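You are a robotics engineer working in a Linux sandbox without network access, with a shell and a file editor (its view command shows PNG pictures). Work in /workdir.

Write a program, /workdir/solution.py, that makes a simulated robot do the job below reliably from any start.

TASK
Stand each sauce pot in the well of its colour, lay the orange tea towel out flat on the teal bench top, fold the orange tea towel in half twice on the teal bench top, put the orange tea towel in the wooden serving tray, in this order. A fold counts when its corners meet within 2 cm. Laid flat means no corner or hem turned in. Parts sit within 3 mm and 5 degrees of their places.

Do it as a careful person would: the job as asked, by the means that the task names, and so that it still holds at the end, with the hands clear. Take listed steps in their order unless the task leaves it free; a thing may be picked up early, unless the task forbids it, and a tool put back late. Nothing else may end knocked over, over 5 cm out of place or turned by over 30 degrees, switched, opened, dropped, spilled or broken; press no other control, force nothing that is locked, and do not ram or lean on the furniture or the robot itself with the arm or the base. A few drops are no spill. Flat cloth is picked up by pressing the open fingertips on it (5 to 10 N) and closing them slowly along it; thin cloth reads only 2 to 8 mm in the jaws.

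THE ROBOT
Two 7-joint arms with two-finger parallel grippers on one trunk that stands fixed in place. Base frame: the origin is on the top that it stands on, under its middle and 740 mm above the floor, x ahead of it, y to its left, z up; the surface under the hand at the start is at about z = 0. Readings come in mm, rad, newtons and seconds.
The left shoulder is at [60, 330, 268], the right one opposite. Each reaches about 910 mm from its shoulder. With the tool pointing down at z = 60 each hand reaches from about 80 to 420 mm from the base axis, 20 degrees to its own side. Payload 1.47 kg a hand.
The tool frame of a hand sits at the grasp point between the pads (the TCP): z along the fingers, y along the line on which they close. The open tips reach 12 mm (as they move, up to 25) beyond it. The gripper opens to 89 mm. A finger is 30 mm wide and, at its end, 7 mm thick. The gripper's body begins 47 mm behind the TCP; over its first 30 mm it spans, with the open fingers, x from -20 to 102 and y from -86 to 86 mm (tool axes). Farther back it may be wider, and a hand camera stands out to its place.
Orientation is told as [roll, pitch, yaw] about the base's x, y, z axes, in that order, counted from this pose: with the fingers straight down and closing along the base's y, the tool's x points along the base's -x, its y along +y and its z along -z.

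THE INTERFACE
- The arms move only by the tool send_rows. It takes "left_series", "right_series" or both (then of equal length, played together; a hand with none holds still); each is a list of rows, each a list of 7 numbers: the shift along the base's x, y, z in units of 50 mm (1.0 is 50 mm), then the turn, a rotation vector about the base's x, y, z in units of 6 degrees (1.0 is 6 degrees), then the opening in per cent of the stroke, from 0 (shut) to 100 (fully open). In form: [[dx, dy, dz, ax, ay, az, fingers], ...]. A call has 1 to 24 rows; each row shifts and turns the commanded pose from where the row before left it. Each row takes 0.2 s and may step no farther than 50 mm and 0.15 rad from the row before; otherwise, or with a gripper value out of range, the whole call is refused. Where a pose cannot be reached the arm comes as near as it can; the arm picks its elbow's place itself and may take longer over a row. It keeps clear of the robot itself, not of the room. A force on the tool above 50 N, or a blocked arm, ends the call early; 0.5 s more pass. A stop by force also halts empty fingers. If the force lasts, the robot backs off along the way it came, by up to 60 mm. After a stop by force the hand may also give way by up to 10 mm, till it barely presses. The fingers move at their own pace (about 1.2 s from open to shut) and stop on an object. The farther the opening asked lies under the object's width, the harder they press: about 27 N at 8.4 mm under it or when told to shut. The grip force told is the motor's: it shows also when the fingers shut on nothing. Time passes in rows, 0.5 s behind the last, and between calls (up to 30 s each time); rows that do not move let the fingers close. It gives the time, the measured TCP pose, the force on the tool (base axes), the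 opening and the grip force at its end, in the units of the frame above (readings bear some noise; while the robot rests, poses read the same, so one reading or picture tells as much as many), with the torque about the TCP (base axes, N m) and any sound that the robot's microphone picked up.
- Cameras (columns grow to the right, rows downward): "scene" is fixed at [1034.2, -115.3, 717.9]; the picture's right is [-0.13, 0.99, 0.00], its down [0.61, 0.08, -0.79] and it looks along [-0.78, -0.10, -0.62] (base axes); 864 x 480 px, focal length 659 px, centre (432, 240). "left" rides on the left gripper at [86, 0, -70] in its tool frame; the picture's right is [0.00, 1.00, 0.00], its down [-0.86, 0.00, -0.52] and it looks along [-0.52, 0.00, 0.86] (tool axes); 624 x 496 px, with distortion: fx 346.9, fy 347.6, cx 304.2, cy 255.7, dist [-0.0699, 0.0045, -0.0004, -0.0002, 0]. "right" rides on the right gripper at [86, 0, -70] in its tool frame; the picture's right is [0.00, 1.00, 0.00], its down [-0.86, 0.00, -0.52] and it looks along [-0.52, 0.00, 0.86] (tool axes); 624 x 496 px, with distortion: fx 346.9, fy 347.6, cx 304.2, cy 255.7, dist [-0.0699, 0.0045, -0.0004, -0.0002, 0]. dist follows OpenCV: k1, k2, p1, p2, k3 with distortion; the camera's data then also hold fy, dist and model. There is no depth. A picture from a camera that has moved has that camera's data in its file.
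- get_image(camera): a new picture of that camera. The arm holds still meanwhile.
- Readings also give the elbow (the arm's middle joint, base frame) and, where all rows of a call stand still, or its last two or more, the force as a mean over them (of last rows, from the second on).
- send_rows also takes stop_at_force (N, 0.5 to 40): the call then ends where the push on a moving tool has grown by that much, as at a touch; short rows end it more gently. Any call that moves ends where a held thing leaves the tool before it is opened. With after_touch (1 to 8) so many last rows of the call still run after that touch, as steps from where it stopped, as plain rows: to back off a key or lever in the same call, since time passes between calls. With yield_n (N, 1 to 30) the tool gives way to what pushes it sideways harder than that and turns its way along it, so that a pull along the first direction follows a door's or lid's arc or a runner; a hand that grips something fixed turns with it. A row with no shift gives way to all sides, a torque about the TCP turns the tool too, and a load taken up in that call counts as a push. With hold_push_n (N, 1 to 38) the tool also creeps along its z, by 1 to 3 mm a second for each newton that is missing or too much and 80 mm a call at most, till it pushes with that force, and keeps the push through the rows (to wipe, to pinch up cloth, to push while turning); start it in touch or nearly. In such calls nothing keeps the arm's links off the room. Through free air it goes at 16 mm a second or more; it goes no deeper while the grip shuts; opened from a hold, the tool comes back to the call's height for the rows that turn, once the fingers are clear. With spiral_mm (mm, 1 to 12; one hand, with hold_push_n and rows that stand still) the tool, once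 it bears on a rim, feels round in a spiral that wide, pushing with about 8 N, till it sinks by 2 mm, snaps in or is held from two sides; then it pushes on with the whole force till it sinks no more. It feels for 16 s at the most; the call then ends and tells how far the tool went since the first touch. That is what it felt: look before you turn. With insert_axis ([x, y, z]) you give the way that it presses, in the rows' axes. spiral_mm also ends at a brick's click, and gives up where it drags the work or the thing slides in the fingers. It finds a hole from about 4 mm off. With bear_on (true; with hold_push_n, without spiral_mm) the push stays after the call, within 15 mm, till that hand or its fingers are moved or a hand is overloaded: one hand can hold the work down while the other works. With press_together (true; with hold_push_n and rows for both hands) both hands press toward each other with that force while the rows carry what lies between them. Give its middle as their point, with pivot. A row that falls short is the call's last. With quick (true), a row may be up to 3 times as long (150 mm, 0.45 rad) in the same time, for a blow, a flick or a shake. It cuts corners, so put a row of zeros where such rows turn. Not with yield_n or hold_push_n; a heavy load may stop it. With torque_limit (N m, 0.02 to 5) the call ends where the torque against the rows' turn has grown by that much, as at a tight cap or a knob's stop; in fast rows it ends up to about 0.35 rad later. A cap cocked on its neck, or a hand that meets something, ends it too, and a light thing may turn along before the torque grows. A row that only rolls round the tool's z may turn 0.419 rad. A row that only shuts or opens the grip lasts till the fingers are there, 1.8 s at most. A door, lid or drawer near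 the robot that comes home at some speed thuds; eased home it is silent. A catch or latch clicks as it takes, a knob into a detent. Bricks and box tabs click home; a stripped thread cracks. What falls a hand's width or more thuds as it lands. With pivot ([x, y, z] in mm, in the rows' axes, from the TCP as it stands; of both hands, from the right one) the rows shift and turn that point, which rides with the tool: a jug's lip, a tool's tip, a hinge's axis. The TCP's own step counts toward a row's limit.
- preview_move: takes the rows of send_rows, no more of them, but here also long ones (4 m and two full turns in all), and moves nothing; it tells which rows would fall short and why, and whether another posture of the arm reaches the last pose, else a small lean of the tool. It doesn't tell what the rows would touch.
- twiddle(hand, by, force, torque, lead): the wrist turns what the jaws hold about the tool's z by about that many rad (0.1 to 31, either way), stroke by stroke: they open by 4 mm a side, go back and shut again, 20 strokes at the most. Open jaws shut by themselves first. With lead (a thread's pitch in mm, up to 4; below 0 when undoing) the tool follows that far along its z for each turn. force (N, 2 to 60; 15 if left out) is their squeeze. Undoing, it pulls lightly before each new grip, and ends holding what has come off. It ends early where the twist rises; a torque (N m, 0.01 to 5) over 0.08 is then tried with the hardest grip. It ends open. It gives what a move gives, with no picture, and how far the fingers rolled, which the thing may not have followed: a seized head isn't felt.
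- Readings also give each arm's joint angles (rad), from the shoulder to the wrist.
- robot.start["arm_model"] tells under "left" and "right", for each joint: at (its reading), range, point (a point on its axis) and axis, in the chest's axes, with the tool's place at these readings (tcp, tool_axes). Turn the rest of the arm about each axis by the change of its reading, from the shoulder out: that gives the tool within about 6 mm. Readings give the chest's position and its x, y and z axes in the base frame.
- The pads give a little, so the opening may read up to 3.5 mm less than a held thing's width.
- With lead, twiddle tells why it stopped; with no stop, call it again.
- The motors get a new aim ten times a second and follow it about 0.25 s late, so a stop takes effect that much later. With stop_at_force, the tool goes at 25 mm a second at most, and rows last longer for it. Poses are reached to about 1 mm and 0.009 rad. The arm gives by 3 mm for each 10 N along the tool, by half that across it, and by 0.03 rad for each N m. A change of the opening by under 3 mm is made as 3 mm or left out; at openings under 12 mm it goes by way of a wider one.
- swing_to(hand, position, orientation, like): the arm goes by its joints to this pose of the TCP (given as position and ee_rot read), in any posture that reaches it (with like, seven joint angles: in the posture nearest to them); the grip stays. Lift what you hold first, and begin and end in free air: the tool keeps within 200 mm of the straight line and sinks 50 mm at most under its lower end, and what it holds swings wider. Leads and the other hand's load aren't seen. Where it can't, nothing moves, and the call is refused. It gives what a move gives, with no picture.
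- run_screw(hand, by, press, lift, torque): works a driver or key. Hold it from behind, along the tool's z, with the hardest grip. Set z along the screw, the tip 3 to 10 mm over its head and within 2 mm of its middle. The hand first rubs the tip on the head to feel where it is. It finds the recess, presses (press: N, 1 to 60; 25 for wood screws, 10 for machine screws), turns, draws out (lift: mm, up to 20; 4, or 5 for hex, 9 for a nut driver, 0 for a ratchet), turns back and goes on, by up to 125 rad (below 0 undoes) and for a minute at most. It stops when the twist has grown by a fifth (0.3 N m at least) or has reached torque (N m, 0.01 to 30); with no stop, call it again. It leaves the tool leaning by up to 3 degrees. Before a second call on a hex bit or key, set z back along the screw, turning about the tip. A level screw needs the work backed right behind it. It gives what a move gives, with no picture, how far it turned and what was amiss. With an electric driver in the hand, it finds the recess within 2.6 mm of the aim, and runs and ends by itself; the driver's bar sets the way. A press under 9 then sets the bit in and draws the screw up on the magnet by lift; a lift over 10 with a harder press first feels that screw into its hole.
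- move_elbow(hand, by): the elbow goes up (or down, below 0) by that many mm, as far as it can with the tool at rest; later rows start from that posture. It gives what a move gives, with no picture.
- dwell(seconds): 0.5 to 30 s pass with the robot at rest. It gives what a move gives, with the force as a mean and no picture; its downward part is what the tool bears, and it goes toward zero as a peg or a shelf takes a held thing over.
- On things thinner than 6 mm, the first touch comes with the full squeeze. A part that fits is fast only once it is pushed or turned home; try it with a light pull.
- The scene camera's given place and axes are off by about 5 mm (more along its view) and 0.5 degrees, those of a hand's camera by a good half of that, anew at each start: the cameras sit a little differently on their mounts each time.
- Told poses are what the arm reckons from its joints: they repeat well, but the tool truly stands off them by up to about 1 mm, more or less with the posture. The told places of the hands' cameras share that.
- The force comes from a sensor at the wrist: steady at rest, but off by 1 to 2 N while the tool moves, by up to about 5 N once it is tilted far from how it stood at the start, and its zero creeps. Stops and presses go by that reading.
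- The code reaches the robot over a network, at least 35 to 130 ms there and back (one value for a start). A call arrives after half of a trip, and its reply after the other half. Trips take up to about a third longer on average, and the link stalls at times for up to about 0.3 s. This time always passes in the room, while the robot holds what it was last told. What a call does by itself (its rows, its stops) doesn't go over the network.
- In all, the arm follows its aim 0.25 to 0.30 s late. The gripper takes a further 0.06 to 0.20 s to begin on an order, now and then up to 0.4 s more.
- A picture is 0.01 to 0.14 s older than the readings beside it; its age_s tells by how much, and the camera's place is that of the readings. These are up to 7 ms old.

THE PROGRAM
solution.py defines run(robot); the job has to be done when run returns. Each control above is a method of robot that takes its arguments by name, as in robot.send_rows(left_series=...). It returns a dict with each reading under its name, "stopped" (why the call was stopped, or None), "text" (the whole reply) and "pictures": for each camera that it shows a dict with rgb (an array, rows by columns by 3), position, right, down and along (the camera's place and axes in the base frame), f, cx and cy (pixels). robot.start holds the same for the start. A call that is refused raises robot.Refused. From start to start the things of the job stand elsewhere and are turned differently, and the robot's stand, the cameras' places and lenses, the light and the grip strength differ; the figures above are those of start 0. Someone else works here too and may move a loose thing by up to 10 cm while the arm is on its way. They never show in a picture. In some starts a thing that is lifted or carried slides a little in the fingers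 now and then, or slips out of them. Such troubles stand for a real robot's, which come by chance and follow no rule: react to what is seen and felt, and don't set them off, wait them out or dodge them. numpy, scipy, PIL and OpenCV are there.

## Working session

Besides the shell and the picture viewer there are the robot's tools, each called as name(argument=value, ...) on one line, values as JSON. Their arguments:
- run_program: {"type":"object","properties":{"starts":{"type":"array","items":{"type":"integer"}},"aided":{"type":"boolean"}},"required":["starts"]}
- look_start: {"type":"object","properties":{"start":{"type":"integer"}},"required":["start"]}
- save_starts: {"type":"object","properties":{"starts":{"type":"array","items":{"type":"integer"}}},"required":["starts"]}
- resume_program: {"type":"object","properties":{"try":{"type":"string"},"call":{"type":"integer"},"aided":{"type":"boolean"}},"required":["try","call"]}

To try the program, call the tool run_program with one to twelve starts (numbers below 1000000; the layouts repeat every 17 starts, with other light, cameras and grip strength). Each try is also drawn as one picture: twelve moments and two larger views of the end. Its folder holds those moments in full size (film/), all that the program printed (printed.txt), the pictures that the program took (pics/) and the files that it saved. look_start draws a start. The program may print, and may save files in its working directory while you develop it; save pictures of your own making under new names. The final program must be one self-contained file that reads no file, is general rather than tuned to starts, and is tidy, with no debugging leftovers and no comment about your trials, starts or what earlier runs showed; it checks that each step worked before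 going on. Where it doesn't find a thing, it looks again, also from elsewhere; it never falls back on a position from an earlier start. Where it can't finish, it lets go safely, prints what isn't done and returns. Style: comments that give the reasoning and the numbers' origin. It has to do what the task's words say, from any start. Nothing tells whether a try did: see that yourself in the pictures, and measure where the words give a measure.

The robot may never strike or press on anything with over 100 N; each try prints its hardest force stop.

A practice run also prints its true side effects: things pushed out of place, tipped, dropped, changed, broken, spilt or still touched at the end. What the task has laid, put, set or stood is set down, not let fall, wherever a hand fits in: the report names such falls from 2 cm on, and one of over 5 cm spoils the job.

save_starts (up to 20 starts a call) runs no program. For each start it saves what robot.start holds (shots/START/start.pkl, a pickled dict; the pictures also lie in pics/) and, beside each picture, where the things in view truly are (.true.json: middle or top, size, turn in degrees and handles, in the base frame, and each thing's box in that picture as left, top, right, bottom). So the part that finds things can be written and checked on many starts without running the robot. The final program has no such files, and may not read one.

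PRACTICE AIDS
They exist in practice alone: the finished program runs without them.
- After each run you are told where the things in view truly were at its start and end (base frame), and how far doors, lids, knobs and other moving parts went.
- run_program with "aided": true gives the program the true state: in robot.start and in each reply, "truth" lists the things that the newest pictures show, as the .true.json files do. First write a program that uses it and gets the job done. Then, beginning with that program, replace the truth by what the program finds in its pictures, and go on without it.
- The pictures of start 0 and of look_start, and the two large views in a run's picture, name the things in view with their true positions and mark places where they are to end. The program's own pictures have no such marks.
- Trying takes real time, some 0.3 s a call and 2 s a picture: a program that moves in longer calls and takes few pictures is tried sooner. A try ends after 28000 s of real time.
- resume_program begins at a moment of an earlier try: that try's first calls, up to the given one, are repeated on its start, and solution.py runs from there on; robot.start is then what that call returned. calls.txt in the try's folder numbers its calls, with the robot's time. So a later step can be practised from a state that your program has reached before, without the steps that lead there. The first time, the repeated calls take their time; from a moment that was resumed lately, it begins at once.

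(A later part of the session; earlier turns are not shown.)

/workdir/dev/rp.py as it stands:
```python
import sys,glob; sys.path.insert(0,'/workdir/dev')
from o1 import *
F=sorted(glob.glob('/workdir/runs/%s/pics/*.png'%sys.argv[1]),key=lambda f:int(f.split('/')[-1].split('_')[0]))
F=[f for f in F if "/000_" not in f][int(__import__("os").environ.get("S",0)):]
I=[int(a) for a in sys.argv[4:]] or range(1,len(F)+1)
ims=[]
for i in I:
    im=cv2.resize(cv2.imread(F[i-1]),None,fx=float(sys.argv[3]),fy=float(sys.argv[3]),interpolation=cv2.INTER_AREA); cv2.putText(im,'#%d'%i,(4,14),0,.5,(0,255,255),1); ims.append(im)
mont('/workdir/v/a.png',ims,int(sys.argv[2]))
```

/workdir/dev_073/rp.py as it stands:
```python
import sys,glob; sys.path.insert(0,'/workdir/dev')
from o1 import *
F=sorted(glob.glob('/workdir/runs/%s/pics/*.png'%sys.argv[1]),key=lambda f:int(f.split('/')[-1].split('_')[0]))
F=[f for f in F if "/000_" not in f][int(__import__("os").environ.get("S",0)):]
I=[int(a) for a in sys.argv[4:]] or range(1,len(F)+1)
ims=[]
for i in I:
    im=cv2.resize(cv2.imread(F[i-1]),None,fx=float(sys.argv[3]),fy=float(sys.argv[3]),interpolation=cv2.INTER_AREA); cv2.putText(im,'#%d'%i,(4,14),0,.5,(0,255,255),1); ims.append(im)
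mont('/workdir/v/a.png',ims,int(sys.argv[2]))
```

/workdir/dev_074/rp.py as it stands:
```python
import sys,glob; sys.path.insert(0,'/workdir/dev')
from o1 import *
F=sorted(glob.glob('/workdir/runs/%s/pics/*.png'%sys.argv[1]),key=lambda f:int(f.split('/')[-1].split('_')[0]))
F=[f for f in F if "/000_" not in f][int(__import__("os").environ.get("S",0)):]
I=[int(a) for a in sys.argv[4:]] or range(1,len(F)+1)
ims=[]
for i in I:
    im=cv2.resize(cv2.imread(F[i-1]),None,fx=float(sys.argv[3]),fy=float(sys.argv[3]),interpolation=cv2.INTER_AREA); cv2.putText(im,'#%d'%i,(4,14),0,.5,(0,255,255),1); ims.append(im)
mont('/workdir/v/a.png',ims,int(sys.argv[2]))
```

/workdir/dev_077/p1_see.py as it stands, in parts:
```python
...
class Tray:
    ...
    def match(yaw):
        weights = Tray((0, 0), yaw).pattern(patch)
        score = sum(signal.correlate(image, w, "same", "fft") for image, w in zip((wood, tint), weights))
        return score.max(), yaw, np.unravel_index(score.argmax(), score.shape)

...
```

```bash
cd /workdir && cut -c1-260 runs/081_start118/log.txt | grep -v '^  pic\|^   ELBOW' | tail -75
```

```text
  end right ([275,-142] [268,-194] True True) ([284,-155] [273,-199] True True)
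  pinch ((right [275,-198,4] 255 4.8)) 588
  length 313
  end left ([278,-243] [286,-266] True False) ([282,-239] [296,-286] True True)
  pinch ((left [296,-288,4] 107 5.2)) 616
  span 353 -1 (4.4 2.2) 628
  lay 0 0
KEEP -1 False 644
  next ([389,-546] [371,-529] True False) 371 129
  pinch ((right [352,-509,2] 106 3.3)) 651
FLATTEN next 653
  span 375 1 (4.4 2.2) 660
  lay 0 0
   swivel left 1.85 0.351 0.927
   swivel right 4.48 0.441 0.674
   swivel left 10.5 0.487 0.583
   swivel right 3.38 0.0551 0.755
survey 720 [[-132,672],[-148,656],[-152,640],[-156,464],[-144,-636],[-132,-648],[-112,-652],[536,-644],[548,-632],[552,648],[540,660]] ([276,227] 268) () ((yellow ([197,70] 6)) (green ([245,68] 6)) (white ([293,66] 6)) (red ([341,63] 6)))
   swivel left 2.87 0.298 0.331
   swivel right 23.1 0.527 1.15
   swivel left 12.9 0.46 0.523
   swivel right 2.34 0.0386 0.807
survey 767 [[-132,672],[-148,656],[-152,640],[-156,464],[-144,-636],[-132,-648],[-112,-652],[536,-644],[548,-632],[552,648],[540,660]] ([276,227] 268) () ((yellow ([197,70] 6)) (green ([245,68] 6)) (white ([293,66] 6)) (red ([341,63] 6)))
GIVEUP Traceback (most recent call last):
  File "solution.py", line 2848, in run
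    step()
    ~~~~^^
  File "solution.py", line 2825, in do_all
    self.do_towel()
    ~~~~~~~~~~~~~^^
  File "solution.py", line 2805, in do_towel
    seen = self.see_towel(*steps[wanted][2:])
  File "solution.py", line 1888, in see_towel
    self.choose_sides()
    ~~~~~~~~~~~~~~~~~^^
  File "solution.py", line 1719, in choose_sides
    raise GiveUp("the towel was not found")
<run_path>.GiveUp: the towel was not found

   swivel left 2.54 0.34 0.588
   swivel right 20.3 0.396 1.23
   swivel left 14.5 0.533 0.363
   swivel right 2.62 0.0606 0.533
survey 815 [[-132,672],[-148,656],[-152,640],[-156,464],[-144,-636],[-132,-648],[-112,-652],[536,-644],[548,-632],[552,648],[540,660]] ([276,227] 268) () ((yellow ([197,70] 6)) (green ([245,68] 6)) (white ([293,66] 6)) (red ([341,63] 6)))
   swivel left 7.17 3.15 0.6
   swivel left 3.05 0.0446 0.539
   swivel left 2.06 0.0519 0.489
check ((0.946 [1.33,0.25]) (0.947 [1.33,-0.96]) (0.996 [-0.29,-0.25]) (0.983 [-2.0,0.42]))
SPREAD 4 (384) [[622,-234,-739],[428,-503,-725],[514,-602,-720],[504,-352,-737]]
   swivel right 19.1 0.433 0.763
   swivel left 8.24 0.573 0.728
   swivel right 3.36 0.0562 0.879
survey 890 [[-132,672],[-148,656],[-152,640],[-156,464],[-144,-636],[-132,-648],[-112,-652],[536,-644],[548,-632],[552,648],[540,660]] ([276,227] 268) () ((yellow ([197,70] 6)) (green ([245,68] 6)) (white ([293,66] 6)) (red ([341,63] 6)))
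   swivel left 3.61 0.355 0.389
   swivel right 23.7 0.522 0.499
   swivel left 9.69 0.509 0.315
   swivel right 3.67 0.047 0.76
survey 942 [[-132,672],[-148,656],[-152,640],[-156,464],[-144,-636],[-132,-648],[-112,-652],[536,-644],[548,-632],[552,648],[540,660]] ([276,227] 268) () ((yellow ([197,70] 6)) (green ([245,68] 6)) (white ([293,66] 6)) (red ([341,63] 6)))
GIVEUP Traceback (most recent call last):
  File "solution.py", line 2848, in run
    step()
    ~~~~^^
  File "solution.py", line 2825, in do_all
    self.do_towel()
    ~~~~~~~~~~~~~^^
  File "solution.py", line 2805, in do_towel
    seen = self.see_towel(*steps[wanted][2:])
  File "solution.py", line 1888, in see_towel
    self.choose_sides()
    ~~~~~~~~~~~~~~~~~^^
  File "solution.py", line 1719, in choose_sides
    raise GiveUp("the towel was not found")
<run_path>.GiveUp: the towel was not found

done 952 108
```

View /workdir/runs/081_start118/film.png

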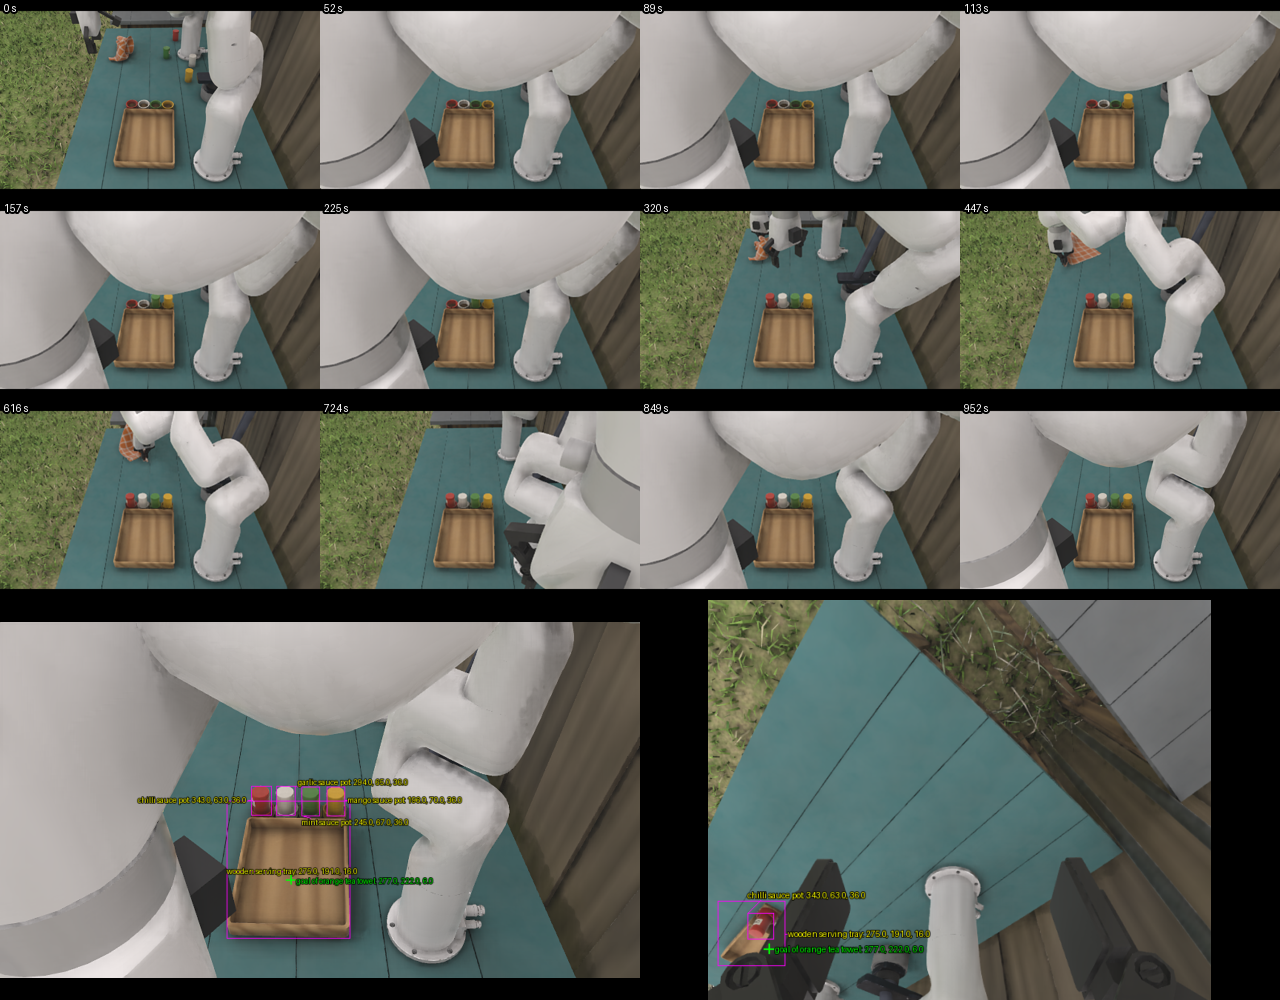

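```bash
cd /workdir && cut -c1-330 runs/081_start118/log.txt | grep -v '^   ELBOW' | sed -n '1,/^survey 720/p' | grep -n '' | sed -n '1,14p;/^[0-9]*:area/,$p' | tail -120; grep -n '' runs/081_start118/calls.txt | awk -F'[ :]' '{print}' | grep -n ' 6[4-9][0-9]\.' | head -50 | cut -c1-200
```

```text
1:survey 17.8 [[-132,672],[-148,656],[-152,640],[-156,464],[-144,-636],[-132,-648],[-112,-652],[536,-644],[548,-632],[552,648],[540,660]] ([276,233] 269) ((436 -364 93.7 0 40) (436 -364 52 0 90)) ((red ([127,-484] 0)) (white ([61,-223] 0)) (green ([185,-300] 0)) (yellow ([95.6,-99.5] 0)))
2:   swivel left 4.81 0.112 0.386
3:mount wells left 3 [4.62,-0.2,3.72,-0.21,0.03,-0.02] 0.316
4:mount wells right 3 [2.34,-0.11,-1.86,-0.12,-0.01,-0.02] 0.401
5:plan yellow right [95.6,-99.5,56.0] 261 0 [195,71,62] 261 67.8
6:   swivel right 41.6 0.0554 0.669
7:   swivel right 8.15 0.0754 0.795
8:   swivel right 8.18 0.0751 0.795
9:take yellow right 1 [91,-107] [95.6,-99.5] {[91,-106,30] 0}
10:   swivel right 9.91 1.99 0.716
11:rim yellow [-1.59,-0.94] 0.1 [0.0,0.0,0.0,1.0] drop 0 [189,31,143] {[188,31,142] 0}
12:lowered [0.39,0.05,0.6] [0.7,-0.6,2.9] False
13:relay green right [190,-298,55] 194 30 [207,-168,55] 228 96.8
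14:take green right 1 [184,-303] [185,-300] {[184,-303,30] 0}
63:area 1 [354,-352] 11.5 0.0143
64:  pic #37 right t 308 (0.205 ([394,-368] 79.5 [224,156]) [140,66] [216,137] [67.0,36.7,33.1,0.7] 0.977) {98 [[459,-458,2],[369,-395,1],[487,-308,5],[442,-436,43]] 0.16}
65:STATE 0 308 
66:FLATTEN heap 308
67:  pic #38 right t 312 (0.163 ([426,-348] 83.6 [266,134]) [188,38] [221,109] [93.1,1.7,43.6,32.0] 0.539) {98 [[459,-458,2],[369,-395,1],[487,-308,5],[442,-436,43]] 0.16}
68:  end right ([422,-486] [423,-462] True False) ([422,-481] [429,-457] True False)
69:  pinch ((right [430,-458,4] 73.8 3.3)) 320
70:  pic #39 left t 337 (0.246 ([342,-391] 103 [279,165]) [65.7,43.5] [260,154] [0.7,5.8,30.1,4.1] 0.823) {185 [[358,-552,157],[413,-334,1],[235,-284,7],[356,-532,180]] 0.29}
71:  length 296
72:  pic #40 left t 341 (0.228 ([344,-367] 108 [248,154]) [64.2,76.6] [243,150] [4.9,0.0,7.7,48.8] 0.794) {185 [[358,-553,157],[413,-334,1],[235,-284,7],[355,-532,180]] 0.29}
73:  end left ([308,-255] [274,-310] True True) ([318,-246] [310,-270] True False)
74:  pinch ((left [310,-272,3] 71.4 3.3)) 349
75:  span 398 1 (3 3) 361
76:  lay 60 0
77:  pic #41 right t 376 (0.324 ([481,-402] 105 [412,156]) [125,46] [366,154] [25.4,35.5,0.9,97.9] 0.604) {48 [[523,-606,1],[372,-287,1],[442,-202,1],[511,-567,32]] 0.39}
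78:KEEP 1 False 376
79:  next ([489,-597] [505,-581] True False) 401 20
80:  pic #42 right t 383 (0.37 ([469,-402] 97.5 [416,167]) [91.3,45.7] [413,160] [54.6,19.7,0.3,53.6] 0.822) {48 [[523,-606,1],[372,-287,1],[441,-201,1],[511,-567,32]] 0.4}
81:  pic #43 right t 384 (0.36 ([470,-401] 98.2 [414,164]) [97.3,36.3] [410,156] [117,28,1,48] 0.863) {48 [[523,-606,1],[372,-287,1],[441,-201,1],[511,-567,32]] 0.4}
82:STATE 0 384 
83:  hem [516,-189] 2 0.769 None 1 None
84:  hem [435,-195] 4 0.829 None -1 None
85:  hem [368,-281] 5 0.88 None -1 None
86:FLATTEN heap 384
87:  pic #44 right t 388 (0.342 ([470,-407] 97.8 [418,164]) [89.1,30.7] [415,157] [9.2,30.5,0.9,10.2] 0.601) {48 [[523,-606,1],[372,-287,1],[441,-201,1],[511,-567,32]] 0.4}
88:  end right ([517,-186] [475,-232] True True) ([520,-194] [476,-236] True True)
89:  pinch ((right [477,-236,3] 223 2.2)) 401
90:  pic #45 left t 416 (0.222 ([345,-384] 86 [305,111]) [225,29] [304,108] [35.5,45.4,25.8,5.7] 0.812) {179 [[318,-235,6],[353,-468,1],[373,-527,138],[389,-268,32]] 0.24}
91:  length 318
92:  pic #46 left t 418 (0.116 ([350,-321] 76.1 [171,109]) [86.5,44.8] [164,106] [60.7,47.8,33.3,19.1] 0.735) {179 [[318,-235,6],[353,-468,1],[373,-527,138],[389,-268,32]] 0.24}
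93:  end left ([328,-230] [339,-252] True False) ([330,-230] [340,-252] True False)
94:  pinch ((left [342,-253,2] 114 3)) 427
95:  span 433 1 (3 2.2) 439
96:  lay 60 0
97:  pic #47 right t 454 (0.523 ([422,-406] 91.6 [414,212]) [193,49] [407,203] [9.9,1.1,5.2,8.6] 0.655) {34 [[509,-171,6],[320,-487,8],[553,-595,1],[318,-337,2]] 0.57}
98:KEEP 1 False 454
99:  next ([320,-491] [376,-484] True True) 350 190
100:  pinch ((right [379,-485,2] 65.2 2.2)) 468
101:FLATTEN next 469
102:  span 328 -1 (3 2.2) 475
103:  lay 0 0
104:  tilt left 35 45
105:  tilt right 35 45
106:  scene #48 302 {29 [[291,-168,4],[258,-548,7],[447,-564,1],[333,-415,1]] 0.44} (2.2 2.2)
107:  drag 35
108:  pic #49 right t 498 (0.465 ([341,-376] 87.5 [394,257]) [72.3,34.9] [374,254] [24.9,1.2,84.3,12.1] 0.993) {29 [[235,-176,1],[208,-540,7],[443,-564,1],[331,-412,1]] 0.49}
109:  pic #50 right t 500 (0.466 ([341,-377] 87.1 [392,258]) [71.5,38.1] [373,257] [28.6,0.7,80.4,12.3] 0.993) {29 [[235,-176,1],[208,-540,7],[443,-564,1],[331,-412,1]] 0.49}
110:STATE 0 500 
111:  hem [208,-546] 2 0.745 None -1 None
112:FLATTEN heap 500
113:   swivel right 19.7 0.215 1.43
114:  pic #51 right t 507 (0.0793 ([268,-282] 117 [218,83]) [79.5,32.4] [207,83] [37.9,54.1,21.1,42.0] 0.639) {29 [[235,-176,1],[208,-540,7],[443,-564,1],[331,-412,1]] 0.49}
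115:  end right ([248,-179] [242,-203] True False) ([249,-179] [243,-205] True False)
116:  pinch ((right [245,-204,2] 256 3.3)) 515
117:  pic #52 left t 532 (0.263 ([339,-384] 90 [309,136]) [157,43] [303,136] [21.9,21.5,43.1,21.7] 0.793) {178 [[354,-569,177],[352,-313,1],[275,-243,1],[417,-445,3]] 0.3}
118:  length 318
119:  pic #53 left t 536 (0.139 ([335,-324] 105 [198,114]) [134,47] [182,106] [22.1,70.2,33.3,52.1] 0.755) {178 [[354,-569,177],[352,-313,1],[275,-243,1],[417,-445,3]] 0.3}
120:  end left ([333,-230] [323,-252] True False) ([337,-228] [327,-250] True False)
121:  pinch ((left [328,-252,4] 64.4 4.1)) 543
122:  span 400 -1 (3.7 3.3) 554
123:  lay 0 0
124:  pic #54 right t 569 (0.3 ([289,-372] 90.9 [443,129]) [197,50] [438,121] [10,44,1,519] 0.895) {28 [[266,-599,1],[320,-242,19],[280,-152,16],[356,-376,2]] 0.31}
125:KEEP -1 False 569
126:  next ([273,-590] [263,-566] True False) 393 13.8
127:  pic #55 right t 576 (0.323 ([288,-367] 91.5 [453,129]) [228,48] [441,115] [6,47,47,910] 1) {28 [[266,-599,1],[324,-242,20],[279,-148,16],[355,-376,2]] 0.32}
128:  pic #56 right t 577 (0.313 ([289,-367] 92 [452,127]) [234,43] [441,111] [9,51,55,1167] 1) {28 [[266,-599,1],[324,-242,20],[279,-148,16],[355,-376,2]] 0.32}
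129:STATE 0 577 
130:  hem [351,-369] 3 0.885 None 1 None
131:  hem [278,-135] 2 0.774 None 1 None
132:FLATTEN heap 577
133:  pic #57 right t 581 (0.17 ([283,-294] 87.3 [280,112]) [83.9,56.9] [278,111] [80,43,65,130] 0.6) {28 [[266,-599,1],[324,-242,20],[279,-148,16],[355,-376,2]] 0.32}
134:  end right ([275,-142] [268,-194] True True) ([284,-155] [273,-199] True True)
135:  pinch ((right [275,-198,4] 255 4.8)) 588
136:  pic #58 left t 605 (0.321 ([347,-384] 103 [306,191]) [135,41] [271,189] [3,147,39,1] 0.73) {183 [[257,-284,1],[338,-525,99],[328,-536,20],[395,-294,2]] 0.35}
137:  length 313
138:  pic #59 left t 608 (0.132 ([326,-296] 16.3 [171,136]) [61.2,71.0] [162,132] [2.4,25.0,76.7,51.7] 0.697) {183 [[257,-284,1],[338,-525,99],[328,-536,20],[395,-294,2]] 0.35}
139:  end left ([278,-243] [286,-266] True False) ([282,-239] [296,-286] True True)
140:  pinch ((left [296,-288,4] 107 5.2)) 616
141:  span 353 -1 (4.4 2.2) 628
142:  lay 0 0
143:  pic #60 right t 644 (0.506 ([325,-369] 88.9 [358,190]) [285,131] [355,183] [0.4,19.8,1.1,2.5] 0.978) {36 [[263,-185,1],[303,-507,1],[371,-547,1],[353,-207,1]] 0.52}
144:KEEP -1 False 644
145:  next ([389,-546] [371,-529] True False) 371 129
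146:  pinch ((right [352,-509,2] 106 3.3)) 651
147:FLATTEN next 653
148:  span 375 1 (4.4 2.2) 660
149:  lay 0 0
150:  pic #61 right t 677 False {-706 [[622,-234,-739],[428,-503,-725],[514,-602,-720],[504,-352,-737]] 0.4}
151:   swivel left 1.85 0.351 0.927
152:   swivel right 4.48 0.441 0.674
153:   swivel left 10.5 0.487 0.583
154:   swivel right 3.38 0.0551 0.755
155:survey 720 [[-132,672],[-148,656],[-152,640],[-156,464],[-144,-636],[-132,-648],[-112,-652],[536,-644],[548,-632],[552,648],[540,660]] ([276,227] 268) () ((yellow ([197,70] 6)) (green ([245,68] 6)) (white ([293,66] 6)) (red ([341,63] 6)))
398:398:398 640.4 s send_rows
399:399:399 640.6 s preview_move
400:400:400 643.6 s send_rows
401:401:401 643.7 s get_image
402:402:402 644.4 s preview_move
403:403:403 647.1 s send_rows
404:404:404 648.6 s send_rows
405:405:405 651.3 s send_rows
406:406:406 652.8 s send_rows
407:407:407 653.9 s send_rows
408:408:408 656.3 s send_rows
409:409:409 660.5 s send_rows
410:410:410 661.5 s send_rows
411:411:411 661.7 s preview_move
412:412:412 663.2 s send_rows
413:413:413 667.4 s send_rows
414:414:414 668.9 s send_rows
415:415:415 670.5 s send_rows
416:416:416 671.8 s send_rows
417:417:417 671.9 s preview_move
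418:418:418 673.8 s send_rows
419:419:419 673.9 s preview_move
420:420:420 677.1 s send_rows
421:421:421 677.2 s get_image
422:422:422 677.8 s preview_move
423:423:423 683.3 s send_rows
424:424:424 683.4 s preview_move
425:425:425 685.7 s send_rows
426:426:426 690.6 s send_rows
427:427:427 690.7 s get_image
428:428:428 690.8 s get_image
429:429:429 693.0 s send_rows
430:430:430 693.0 s get_image
431:431:431 693.2 s get_image
432:432:432 694.7 s send_rows
433:433:433 694.8 s get_image
434:434:434 694.9 s get_image
435:435:435 697.0 s send_rows
436:436:436 697.1 s get_image
437:437:437 697.2 s get_image
```

```bash
cd /workdir && cat > dev/h1.py <<'E'
import glob,re,json
for d in sorted(glob.glob('/workdir/runs/07[47]_*')+glob.glob('/workdir/runs/081_*')):
    try: L=open(d+'/log.txt').read().split('\n')
    except: continue
    kind=None
    for i,l in enumerate(L):
        if l.startswith('FLATTEN'): kind=l.split()[1]
        m=re.match(r'  span (\S+) 1 ',l)
        if m and kind in('hem','next'):
            p=next((q for q in L[i:i+8] if q.startswith('  pic')),'')
            print(d[-12:],kind,l[6:24],L[i+1],re.search(r'\{.*',p).group() if '{' in p else '')
E
python3 dev/h1.py; python3 dev/rp.py 081_start118 3 0.8 57 58 59 60 61 2>&1 | tail -2
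```

```text
/074_start68 hem  307 1 (2.5 2.5) 4   lay 30 75 {23 [[526,-202,2],[529,-589,3],[355,-605,1],[356,-229,23]] 0.65}
/074_start68 hem  320 1 (2.5 2.5) 5   lay 30 75 {22 [[493,-207,2],[476,-591,1],[245,-603,1],[254,-218,22]] 0.84}
/074_start68 next  314 1 (3.2 2.5) 9   lay 30 75 {34 [[330,-665,4],[269,-274,1],[462,-234,2],[518,-572,18]] 0.7}
/074_start68 hem  309 1 (2.5 2.5) 1   lay 30 75 
/074_start72 hem  265 1 (4.5 3.5) 5   lay 45 60 {28 [[528,-153,5],[570,-493,-39],[540,-555,1],[523,-205,1]] 0.37}
/074_start72 next  349 1 (2.9 1.9) 6   lay 45 60 {34 [[362,-292,1],[455,-590,15],[532,-612,19],[392,-292,21]] 0.32}
/074_start72 hem  301 1 (2.4 8.3) 7   lay 45 60 {32 [[242,-520,11],[337,-155,7],[534,-208,5],[471,-542,4]] 0.8}
/074_start72 hem  303 1 (2.4 2.4) 1   lay 45 60 {21 [[541,-574,7],[544,-202,1],[340,-163,1],[302,-535,1]] 0.83}
/074_start72 hem  307 1 (2.9 2.9) 1   lay 30 30 
/074_start73 next  335 1 (2.8 2.4) 2   lay 45 45 {28 [[263,-458,6],[269,-67,1],[482,-63,1],[483,-454,1]] 0.82}
/074_start73 hem  305 1 (2.4 2.4) 4   lay 45 60 {35 [[184,-430,1],[188,-56,1],[420,-45,1],[416,-435,1]] 0.82}
/074_start73 hem  307 1 (2.8 2.4) 6   lay 45 60 {18 [[229,-402,1],[287,-21,2],[489,-43,3],[461,-434,1]] 0.79}
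/074_start73 hem  307 1 (2.4 2.4) 1   lay 45 60 {19 [[212,-44,1],[245,-428,2],[482,-425,13],[489,-35,1]] 0.94}
/074_start74 hem  228 1 (2.5 2.5) 8   lay 60 45 {32 [[286,-169,6],[311,-463,4],[530,-464,1],[450,-122,1]] 0.67}
/074_start74 hem  280 1 (2.5 2.9) 8   lay 60 45 {28 [[288,-232,11],[317,-525,1],[527,-513,1],[477,-144,2]] 0.73}
/074_start74 hem  305 1 (2.5 2.5) 9   lay 60 45 {14 [[231,-163,1],[253,-551,2],[528,-540,1],[498,-149,12]] 0.99}
/074_start77 hem  284 1 (2.4 3.6) 5   lay 75 0 {33 [[568,-414,12],[498,-73,11],[265,-93,3],[469,-301,3]] 0.58}
/074_start78 next  287 1 (1.6 2) 679   lay 75 45 {28 [[543,-546,24],[510,-176,3],[337,-274,1],[302,-530,1]] 0.76}
/074_start78 next  329 1 (2 2.3) 858   lay 75 45 {19 [[514,-573,1],[505,-199,2],[306,-221,1],[277,-601,1]] 0.82}
/074_start78 hem  311 1 (2.3 2) 106   lay 75 45 {20 [[431,-550,1],[560,-183,3],[320,-164,1],[266,-537,1]] 0.79}
/074_start78 hem  314 1 (2.7 3.1) 1   lay 75 45 
/074_start79 hem  308 1 (2.3 2.7) 4   pic #42 right t 453 (0.329 ([379,28] 85.2 [392,112]) [385,84] [392,105] [10.9,10.7,15.8,19.6] 1) {36 [[394,224,6],[348,-153,1],[397,-151,4],[386,211,12]] 0.33} {36 [[394,224,6],[348,-153,1],[397,-151,4],[386,211,12]] 0.33}
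/074_start79 hem  299 1 (2.7 2.3) 5   pic #49 right t 559 (0.352 ([358,13] 91.9 [377,122]) [363,98] [370,122] [11.2,11.0,7.6,2.5] 1) {36 [[331,192,1],[378,-153,1],[404,-131,10],[366,168,6]] 0.34} {36 [[331,192,1],[378,-153,1],[404,-131,10],[366,168,6]] 0.34}
/074_start79 hem  228 1 (2.3 2.3) 7   pic #63 right t 777 (0.241 ([350,37] 85.5 [324,114]) [292,79] [320,108] [46.8,64.4,26.2,15.9] 0.959) {57 [[411,161,1],[368,-87,1],[394,-99,1],[359,174,11]] 0.23} {57 [[411,161,1],[368,-87,1],[394,-99,1],[359,174,11]] 0.23}
/074_start79 next  328 1 (3.5 2.3) 1   pic #77 right t 1018 (0.292 ([382,-9] 91.8 [392,108]) [355,69] [391,106] [1.9,0.8,11.9,1.1] 0.975) {42 [[341,-205,2],[362,147,7],[344,184,2],[402,-143,12]] 0.3} {42 [[341,-205,2],[362,147,7],[344,184,2],[402,-143,12]] 0.3}
/074_start79 next  338 1 (2.7 3.1) 1   lay 60 90 {33 [[494,210,5],[541,-161,10],[357,-243,2],[375,18,18]] 0.42}
/074_start79 hem  220 1 (3.1 3.5) 1 GIVEUP time 
/074_start80 next  334 1 (2.4 2.4) 4   lay 60 15 {22 [[444,-110,20],[481,-428,4],[234,-485,4],[278,-93,1]] 0.74}
/074_start80 hem  301 1 (2.4 2.4) 5   lay 60 45 {21 [[498,-55,1],[503,-444,1],[290,-448,12],[295,-55,1]] 0.75}
/074_start80 hem  298 1 (2.4 2.4) 6   lay 60 45 {21 [[503,-55,-1],[507,-443,1],[295,-444,13],[297,-53,1]] 0.75}
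/074_start80 next  332 1 (2.4 2.4) 8   lay 60 30 {25 [[426,-88,4],[478,-456,1],[231,-479,12],[232,-87,1]] 0.84}
/074_start80 hem  302 1 (2.4 2.4) 1   lay 60 45 {37 [[503,-59,2],[496,-447,2],[284,-444,12],[293,-53,1]] 0.76}
/074_start80 hem  301 1 (2.1 2.1) 1   lay 60 45 
/074_start81 next  309 1 (2.9 2.3) 4   lay 60 45 {26 [[230,-523,1],[288,-185,1],[469,-142,1],[470,-503,2]] 0.7}
/074_start81 next  424 1 (2.3 2.9) 5    swivel right 10.9 0.193 0.552 
/074_start81 next  334 1 (3.9 2.9) 1   lay 60 45 {31 [[429,-141,1],[472,-515,2],[219,-542,3],[244,-159,19]] 0.8}
/074_start83 next  346 1 (2.7 2.7) 3   lay 60 45 {37 [[295,-522,10],[531,-243,1],[504,-199,1],[500,-582,2]] 0.47}
/074_start83 hem  335 1 (2.4 2.4) 5   lay 60 45 {47 [[408,-257,15],[482,-493,1],[360,-435,1],[538,-158,6]] 0.3}
/074_start83 next  325 1 (2.4 2) 619   lay 60 45 {18 [[538,-556,9],[527,-180,5],[259,-190,9],[312,-568,1]] 0.94}
/077_start84 hem  308 1 (2.5 2.5) 3   lay 0 0 {14 [[569,-548,-49],[560,-172,-68],[356,-146,12],[334,-537,1]] 0.79}
/077_start84 hem  309 1 (2.5 2.5) 9   lay 0 0 {10 [[336,-563,10],[337,-172,1],[553,-171,-50],[571,-552,-51]] 0.83}
/077_start85 hem  296 1 (2.4 2.4) 5   lay 0 0 {9 [[334,-192,1],[330,-584,5],[562,-584,-49],[551,-202,-49]] 0.83}
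/077_start87 hem  316 1 (2.3 2.3) 4   lay 0 0 {24 [[559,-563,-67],[558,-185,-69],[355,-172,1],[354,-557,24]] 0.76}
/077_start93 hem  257 1 (2.5 2.5) 5   lay 0 0 {49 [[567,-512,-68],[538,-213,1],[386,-184,1],[352,-525,2]] 0.65}
/077_start93 hem  308 1 (2.5 2.5) 6   lay 0 0 {8 [[568,-568,-71],[553,-204,-68],[353,-185,8],[357,-576,1]] 0.76}
/077_start96 hem  310 1 (2.9 2.9) 5   lay 0 0 {9 [[338,-3,2],[349,-380,1],[563,-400,-51],[551,-12,-51]] 0.83}
/077_start97 hem  301 1 (2.4 2.4) 4   lay 0 0 {10 [[289,-460,1],[289,-74,2],[514,-61,-52],[513,-448,-56]] 0.83}
/077_start97 hem  307 1 (1.5 2.4) 7   lay 0 0 {9 [[516,-449,-65],[504,-71,-66],[298,-56,1],[302,-450,5]] 0.76}
/077_start97 hem  301 1 (2.9 2.4) 1   lay 0 0 {10 [[289,-458,6],[285,-69,1],[508,-72,-50],[504,-443,-58]] 0.84}
/077_start98 hem  287 1 (2.4 2.7) 3   lay 0 0 {17 [[502,-484,-66],[520,-211,-15],[264,-183,8],[305,-514,1]] 0.76}
081_start106 hem  296 1 (3.6 2.3) 3   lay 0 0 {8 [[559,-574,-67],[551,-209,-23],[349,-188,7],[344,-576,1]] 0.77}
081_start107 next  302 1 (2.4 2.4) 4   lay 0 0 {26 [[445,-17,4],[502,-379,0],[295,-397,1],[358,-12,1]] 0.72}
081_start109 hem  303 1 (2.3 1.9) 3   lay 0 0 {8 [[573,-559,-67],[555,-183,-65],[346,-174,1],[353,-568,1]] 0.76}
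081_start114 next  303 1 (2.4 2) 478   lay 0 0 {23 [[520,-435,-77],[501,-96,-23],[297,-70,1],[314,-460,1]] 0.76}
081_start115 next  315 1 (3.9 2.3) 4   lay 0 0 {18 [[309,-561,4],[278,-165,1],[520,-155,-44],[515,-501,-70]] 0.8}
081_start115 hem  316 1 (2.3 2.3) 9   lay 0 0 {21 [[510,-482,-34],[505,-145,1],[295,-128,2],[305,-497,1]] 0.79}
081_start116 next  324 1 (3.2 2.9) 4   lay 0 0 {10 [[342,-187,3],[333,-577,1],[558,-569,-52],[559,-188,-51]] 0.82}
081_start116 hem  300 1 (2.5 2.9) 9   lay 0 0 {11 [[338,-162,6],[337,-548,11],[560,-546,-55],[560,-165,-52]] 0.83}
081_start117 hem  316 1 (2.6 2.6) 3   lay 0 0 {25 [[561,-540,-66],[526,-192,7],[405,-150,25],[345,-522,4]] 0.74}
081_start118 next  375 1 (4.4 2.2) 6   lay 0 0 {-706 [[622,-234,-739],[428,-503,-725],[514,-602,-720],[504,-352,-737]] 0.4}
```

View /workdir/v/a.png

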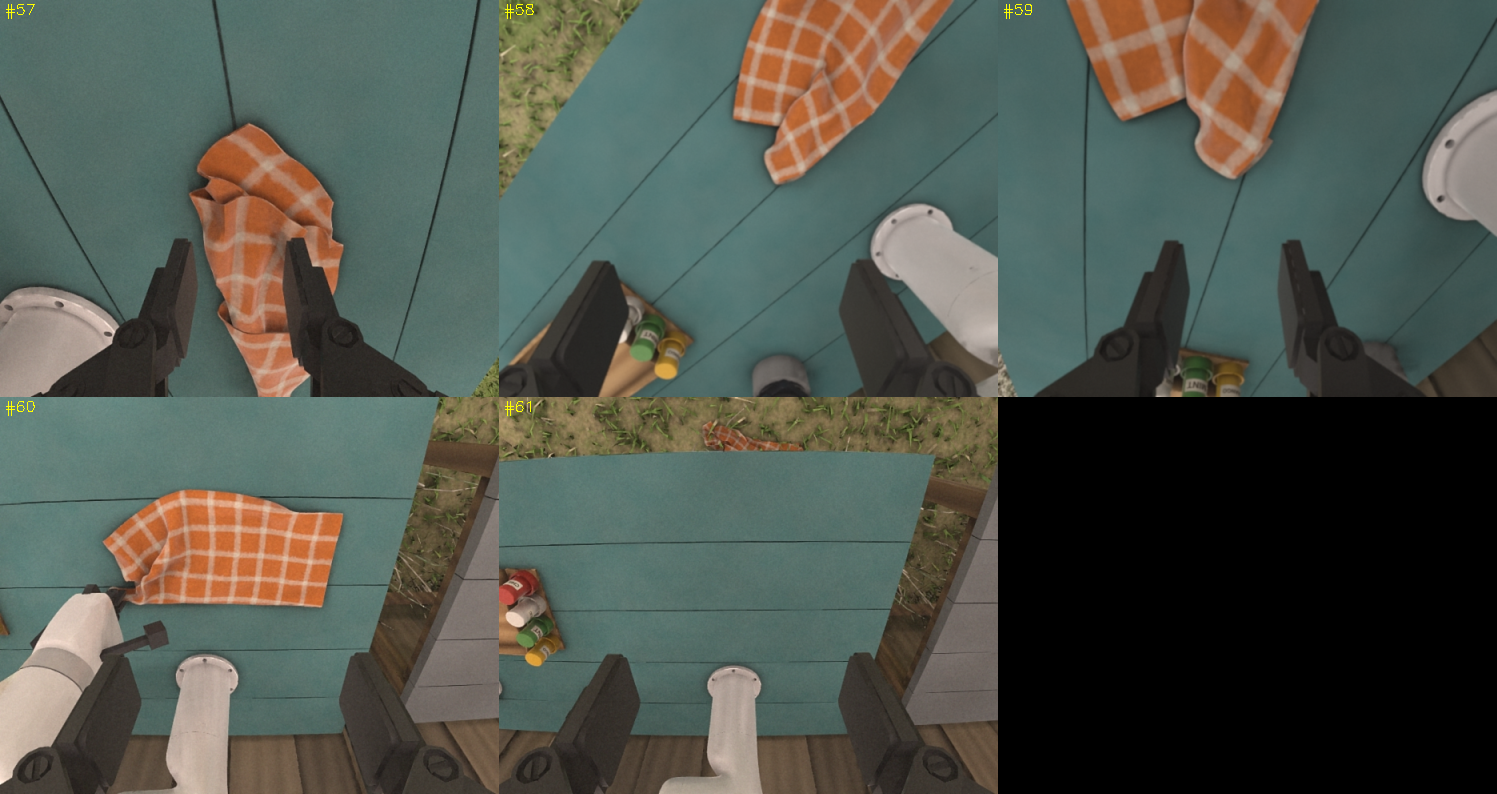

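```bash
cd /workdir && cut -c1-250 runs/081_start113/log.txt | grep -v '^   ELBOW\|swivel' | sed -n '/^area/,$p' | head -150
```

```text
area 1 [362,-13] 24 0
  pic #52 right t 438 (0.19 ([358,-129] 76 [220,145]) [130,71] [220,134] [89.0,85.9,0.9,2.4] 0.872) {96 [[404,-228,6],[342,-149,1],[441,-108,12],[377,-206,42]] 0.17}
STATE 0 438 
FLATTEN heap 438
  pic #53 right t 442 (0.215 ([379,-60] 80.9 [362,135]) [35.2,44.5] [360,129] [107,162,25,3] 0.485) {96 [[404,-228,6],[342,-149,1],[441,-108,12],[377,-206,42]] 0.17}
  end right ([357,-243] [366,-221] True False) ([363,-240] [394,-188] True True)
  pinch ((right [396,-187,7] 59.4 3.6)) 456
  pic #54 left t 474 (0.137 ([332,-108] 74.5 [274,108]) [123,36] [270,98] [63,33,156,3178] 0.71) {175 [[417,-230,142],[406,-49,7],[385,18,1],[362,-243,173]] 0.2}
  length 236
  pic #55 left t 477 (0.09 ([362,-34] 90 [139,94]) [123,69] [136,94] [66.0,13.9,65.2,24.3] 0.808) {175 [[417,-230,142],[406,-49,7],[385,18,1],[362,-243,173]] 0.2}
  end left ([343,28] [342,8] True False) ([343,36] [341,13] True False)
  pinch ((left [342,11,2] 85.6 12.4)) 484
  span 330 1 (12.4 2.8) 496
  lay 45 75
  pic #56 right t 515 (0.256 ([481,-50] 96.8 [368,108]) [328,56] [362,101] [66,2,828,43] 0.671) {53 [[467,-235,15],[413,75,1],[439,121,1],[490,-216,26]] 0.28}
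KEEP 1 False 515
  next ([472,-234] [486,-213] True False) 377 29.5
  pic #57 right t 521 (0.302 ([473,-45] 86.3 [385,138]) [103,55] [376,128] [172,9,9,31] 0.951) {53 [[466,-235,15],[413,75,1],[438,121,1],[488,-214,26]] 0.32}
  pic #58 right t 524 (0.302 ([474,-46] 86.6 [385,136]) [107,58] [376,129] [177,10,15,27] 0.953) {53 [[466,-235,15],[413,75,1],[438,121,1],[488,-214,26]] 0.32}
STATE 0 524 
FLATTEN heap 524
  pic #59 right t 528 (0.181 ([486,-62] 97.8 [335,108]) [114,34] [332,96] [73.9,28.4,85.5,32.8] 0.621) {53 [[466,-235,15],[413,75,1],[438,121,1],[488,-214,26]] 0.32}
  end right ([467,-238] [482,-217] True False) ([472,-231] [489,-212] True False)
  pinch ((right [491,-212,4] 46.8 4)) 542
  pic #60 left t 560 (0.284 ([343,-82] 79.8 [322,176]) [109,62] [311,157] [2,35,40,222] 0.635) {177 [[370,-240,157],[396,-2,1],[367,74,1],[363,-206,177]] 0.33}
  length 285
  pic #61 left t 566 (0.15 ([362,10] 162 [185,129]) [132,60] [168,128] [28.3,43.5,15.3,31.3] 0.764) {177 [[370,-240,157],[396,-2,1],[367,74,1],[363,-206,177]] 0.33}
  end left ([365,78] [358,56] True False) ([312,78] [315,57] True False)
  pinch ((left [317,56,3] 97.3 2.8)) 580
  span 384 1 (2.8 3.6) 591
  lay 45 15
  pic #62 right t 606 (0.238 ([494,-55] 102 [385,112]) [257,42] [368,103] [82.9,1.1,89.3,61.3] 0.666) {56 [[486,-255,1],[408,83,2],[428,122,1],[490,-236,10]] 0.28}
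KEEP 1 False 606
  next ([484,-252] [494,-228] True False) 395 18.3
  pic #63 right t 613 (0.295 ([493,-52] 97.4 [399,138]) [297,41] [382,126] [31.9,8.4,21.3,58.1] 0.756) {54 [[486,-255,1],[408,83,2],[427,121,1],[487,-235,11]] 0.32}
  pic #64 right t 615 (0.295 ([495,-52] 98.2 [398,138]) [292,41] [380,125] [23.1,9.2,20.6,70.0] 0.732) {54 [[486,-255,1],[408,83,2],[427,121,1],[487,-235,11]] 0.32}
STATE 0 615 
FLATTEN heap 615
  pic #65 right t 620 (0.132 ([512,-116] 90 [274,79]) [196,33] [270,79] [35.6,69.0,95.1,85.2] 0.445) {54 [[486,-255,1],[408,83,2],[427,121,1],[487,-235,11]] 0.32}
  end right ([486,-253] [493,-229] True False) ([487,-254] [494,-228] True False)
  pinch ((right [495,-228,2] 73.9 8)) 633
  pic #66 left t 651 (0.267 ([321,-83] 79.4 [326,139]) [196,57] [317,119] [0,22,22,296] 0.738) {185 [[358,-234,176],[364,10,1],[375,30,2],[363,-209,185]] 0.24}
  length 287
  pic #67 left t 654 (0.121 ([344,13] 88.9 [130,121]) [123,102] [129,119] [12.5,21.0,13.5,11.8] 0.795) {185 [[358,-234,176],[364,10,1],[375,30,2],[363,-209,185]] 0.24}
  end left ([313,75] [313,56] True False) ([291,79] [305,58] True False)
  pinch ((left [307,57,3] 124 3.2)) 663
  span 383 1 (2.8 6.4) 675
  lay 45 15
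  pic #68 right t 692 (0.204 ([499,-49] 89.4 [400,77]) [324,39] [393,75] [69.2,16.1,2.0,61.1] 0.52) {55 [[504,-251,2],[480,98,1],[490,118,1],[495,-233,20]] 0.25}
KEEP 1 False 692
  next ([479,-226] [498,-216] True False) 369 22.6
  pic #69 right t 699 (0.241 ([501,-43] 87.4 [412,86]) [386,40] [405,81] [66.2,91.3,37.3,68.9] 0.969) {55 [[504,-251,2],[480,100,1],[491,118,1],[495,-232,20]] 0.25}
  pic #70 right t 700 (0.24 ([501,-44] 87.6 [412,87]) [385,43] [405,83] [56,169,21,89] 0.938) {55 [[504,-251,2],[480,100,1],[491,118,1],[495,-232,20]] 0.25}
STATE 0 700 
FLATTEN heap 700
  pic #71 right t 704 (0.202 ([497,-31] 89.3 [430,82]) [397,37] [424,63] [36,374,16,57] 0.589) {55 [[504,-251,2],[480,100,1],[491,118,1],[495,-232,20]] 0.25}
  end right ([504,-251] [500,-225] True False) ([501,-246] [499,-219] True False)
  pinch ((right [503,-217,1] 94.3 7.6)) 713
  pic #72 left t 729 (0.244 ([330,-82] 88 [306,143]) [144,37] [300,135] [258,27,20,74] 0.721) {187 [[366,-242,168],[358,-2,1],[342,15,1],[360,-216,166]] 0.25}
  length 294
  pic #73 left t 732 (0.11 ([320,22] 115 [137,132]) [97.7,44.0] [134,124] [9.1,11.9,10.1,5.6] 0.72) {187 [[366,-242,168],[358,-2,1],[342,15,1],[360,-216,166]] 0.25}
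  end left ([274,73] [285,51] True False) ([273,76] [286,54] True False)
  pinch ((left [288,52,2] 121 4)) 739
  span 383 1 (3.6 6.4) 750
  lay 45 15
  pic #74 right t 766 (0.248 ([485,-48] 89.3 [387,106]) [219,27] [383,104] [39,794,163,49] 0.536) {46 [[525,-248,1],[484,82,1],[477,100,1],[486,-238,8]] 0.31}
KEEP 1 False 766
  next ([482,-236] [495,-216] True False) 379 20
  pic #75 right t 773 (0.302 ([491,-43] 90 [406,121]) [221,48] [402,121] [18.1,53.9,25.9,43.7] 0.777) {45 [[525,-248,1],[486,86,1],[482,104,1],[486,-238,8]] 0.33}
  pic #76 right t 775 (0.301 ([491,-43] 90 [403,122]) [221,48] [400,121] [16.3,55.7,22.4,36.9] 0.785) {45 [[525,-248,1],[486,86,1],[482,104,1],[486,-238,8]] 0.33}
STATE 0 775 
FLATTEN heap 775
  pic #77 right t 779 (0.14 ([509,7] 78.6 [297,113]) [113,27] [288,107] [39.5,59.7,95.5,6.8] 0.412) {45 [[525,-248,1],[486,86,1],[482,104,1],[486,-238,8]] 0.33}
  end right ([506,159] [514,134] True False) ([507,158] [514,134] True False)
  pinch ((right [516,136,3] 288 2.8)) 788
  pic #78 left t 806 (0.234 ([354,-76] 83.1 [332,147]) [170,33] [290,113] [3,17,37,127] 0.701) {189 [[289,43,7],[348,-230,125],[358,-252,103],[385,68,1]] 0.29}
  length 297
  pic #79 left t 810 (0.123 ([367,13] 97.3 [154,128]) [98.3,76.3] [141,126] [1.0,26.1,11.1,1.0] 0.753) {189 [[289,43,7],[348,-230,125],[358,-252,103],[385,68,1]] 0.29}
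  end left ([393,87] [389,66] True False) ([374,91] [377,70] True False)
  pinch ((left [378,68,3] 100 3.6)) 820
  span 359 1 (3.6 2.4) 829
  lay 45 45
  pic #80 right t 847 (0.371 ([478,-33] 82.1 [399,129]) [358,98] [388,123] [6,1,107,1] 0.573) {38 [[442,166,1],[429,-213,3],[391,-202,8],[502,137,6]] 0.41}
KEEP 1 False 847
  next ([390,-203] [436,-178] True True) 363 113
  pinch ((right [437,-177,3] 78.1 2)) 857
FLATTEN next 858
  span 364 -1 (3.6 2) 865
  lay 0 0
  tilt left 35 45
  tilt right 0 45
  scene #81 537 {38 [[228,141,1],[296,-245,23],[531,-122,1],[298,145,3]] 0.63} (3.6 2)
  drag 0
  pic #82 right t 888 (0.646 ([351,-18] 110 [386,271]) [129,129] [384,252] [3.9,6.0,0.8,9.8] 1) {41 [[221,138,1],[288,-241,2],[532,-120,1],[312,165,1]] 0.66}
STATE 0 888 
  hem [293,-244] 10 0.833 ([322,-192] [273,103]) -1 True
  hem [539,-123] 7 0.882 ([481,-108] [282,110]) 1 True
  hem [223,137] 10 0.808 ([273,103] [322,-192]) -1 True
FLATTEN hem 888
  pinch ((right [325,-191,2] 99.5 2.8) (left [274,102,2] 99.8 2.4)) 905
  span 319 -1 (2.4 2.4) 912
  lay 0 0
  tilt left 35 45
  tilt right 35 45
  scene #84 563 {30 [[282,184,1],[263,-209,2],[469,-235,1],[512,144,14]] 0.81} (2.4 2.8)
  drag 25
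  pic #85 right t 935 (0.862 ([356,-36] 79.1 [407,266]) [389,222] [407,266] [4.9,10.5,8.0,6.9] 1) {25 [[262,178,1],[218,-207,1],[430,-253,1],[511,120,15]] 0.88}
STATE 0 935 
  hem [435,-258] 10 0.863 ([405,-205] [477,92]) 1 True
  hem [525,128] 10 0.887 ([477,92] [405,-205]) 1 True
  hem [261,180] 8 0.74 ([296,131] [258,-177]) -1 True
TIDY drag True [-0.98,0.19] 36.4 (86.4) 935
  drag 51.4
  pic #87 right t 956 (0.967 ([332,-26] 81.2 [400,283]) [392,267] [397,280] [4.1,11.7,5.0,10.0] 1) {17 [[227,190,3],[174,-198,2],[433,-241,1],[487,136,15]] 0.98}
STATE 0 956 
  hem [437,-246] 10 0.877 ([403,-195] [454,104]) 1 True
  hem [501,141] 10 0.884 ([454,104] [403,-195]) 1 True
  hem [227,184] 8 0.879 ([261,135] [219,-166]) -1 True
TIDY corner left [491,139] 11.7 956
  pic #89 right t 970 (0.977 ([334,-24] 81.5 [403,282]) [394,269] [400,281] [4.1,4.0,5.5,10.8] 1) {16 [[230,192,4],[173,-197,2],[435,-239,1],[499,147,11]] 0.99}
STATE 0 970 
  hem [440,-245] 10 0.878 ([407,-195] [459,107]) 1 True
  hem [505,146] 10 0.896 ([459,107] [407,-195]) 1 True
  hem [229,187] 9 0.875 ([264,138] [223,-165]) -1 True
TIDY corner right [174,-197] 10.8 970
GIVEUP Traceback (most recent call last):
  File "solution.py", line 2848, in run
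    step()
    ~~~~^^
  File "solution.py", line 2825, in do_all
    self.do_towel()
    ~~~~~~~~~~~~~^^
  File "solution.py", line 2815, in do_towel
    wanted = self.stage + (steps[self.stage].do(seen) or self.stage == 0)
                           ~~~~~~~~~~~~~~~~~~~~^^^^^^
  File "solution.py", line 2317, in flatten
    elif self.tidy(seen) or not lacking.any():
         ~~~~~~~~~^^^^^^
  File "solution.py", line 2306, in tidy
    if remedy(seen, *details):
       ~~~~~~^^^^^^^^^^^^^^^^
  File "solution.py", line 2273, in stroke_corner
    self.rub([hand], 5.0, outward, (6.0, 12.0, 0.0, 2))
    ~~~~~~~~^^^^^^^^^^^^^^^^^^^^^^^^^^^^^^^^^^^^^^^^^^^
  File "solution.py", line 1917, in rub
    return not self.send(series, hold_push_n=push)
               ~~~~~~~~~^^^^^^^^^^^^^^^^^^^^^^^^^^
  File "solution.py", line 316, in send
    stopped = self.note(self.robot.send_rows(**part, **options))["stopped"]
                        ~~~~~~~~~~~~~~~~~~~~^^^^^^^^^^^^^^^^^^^
```

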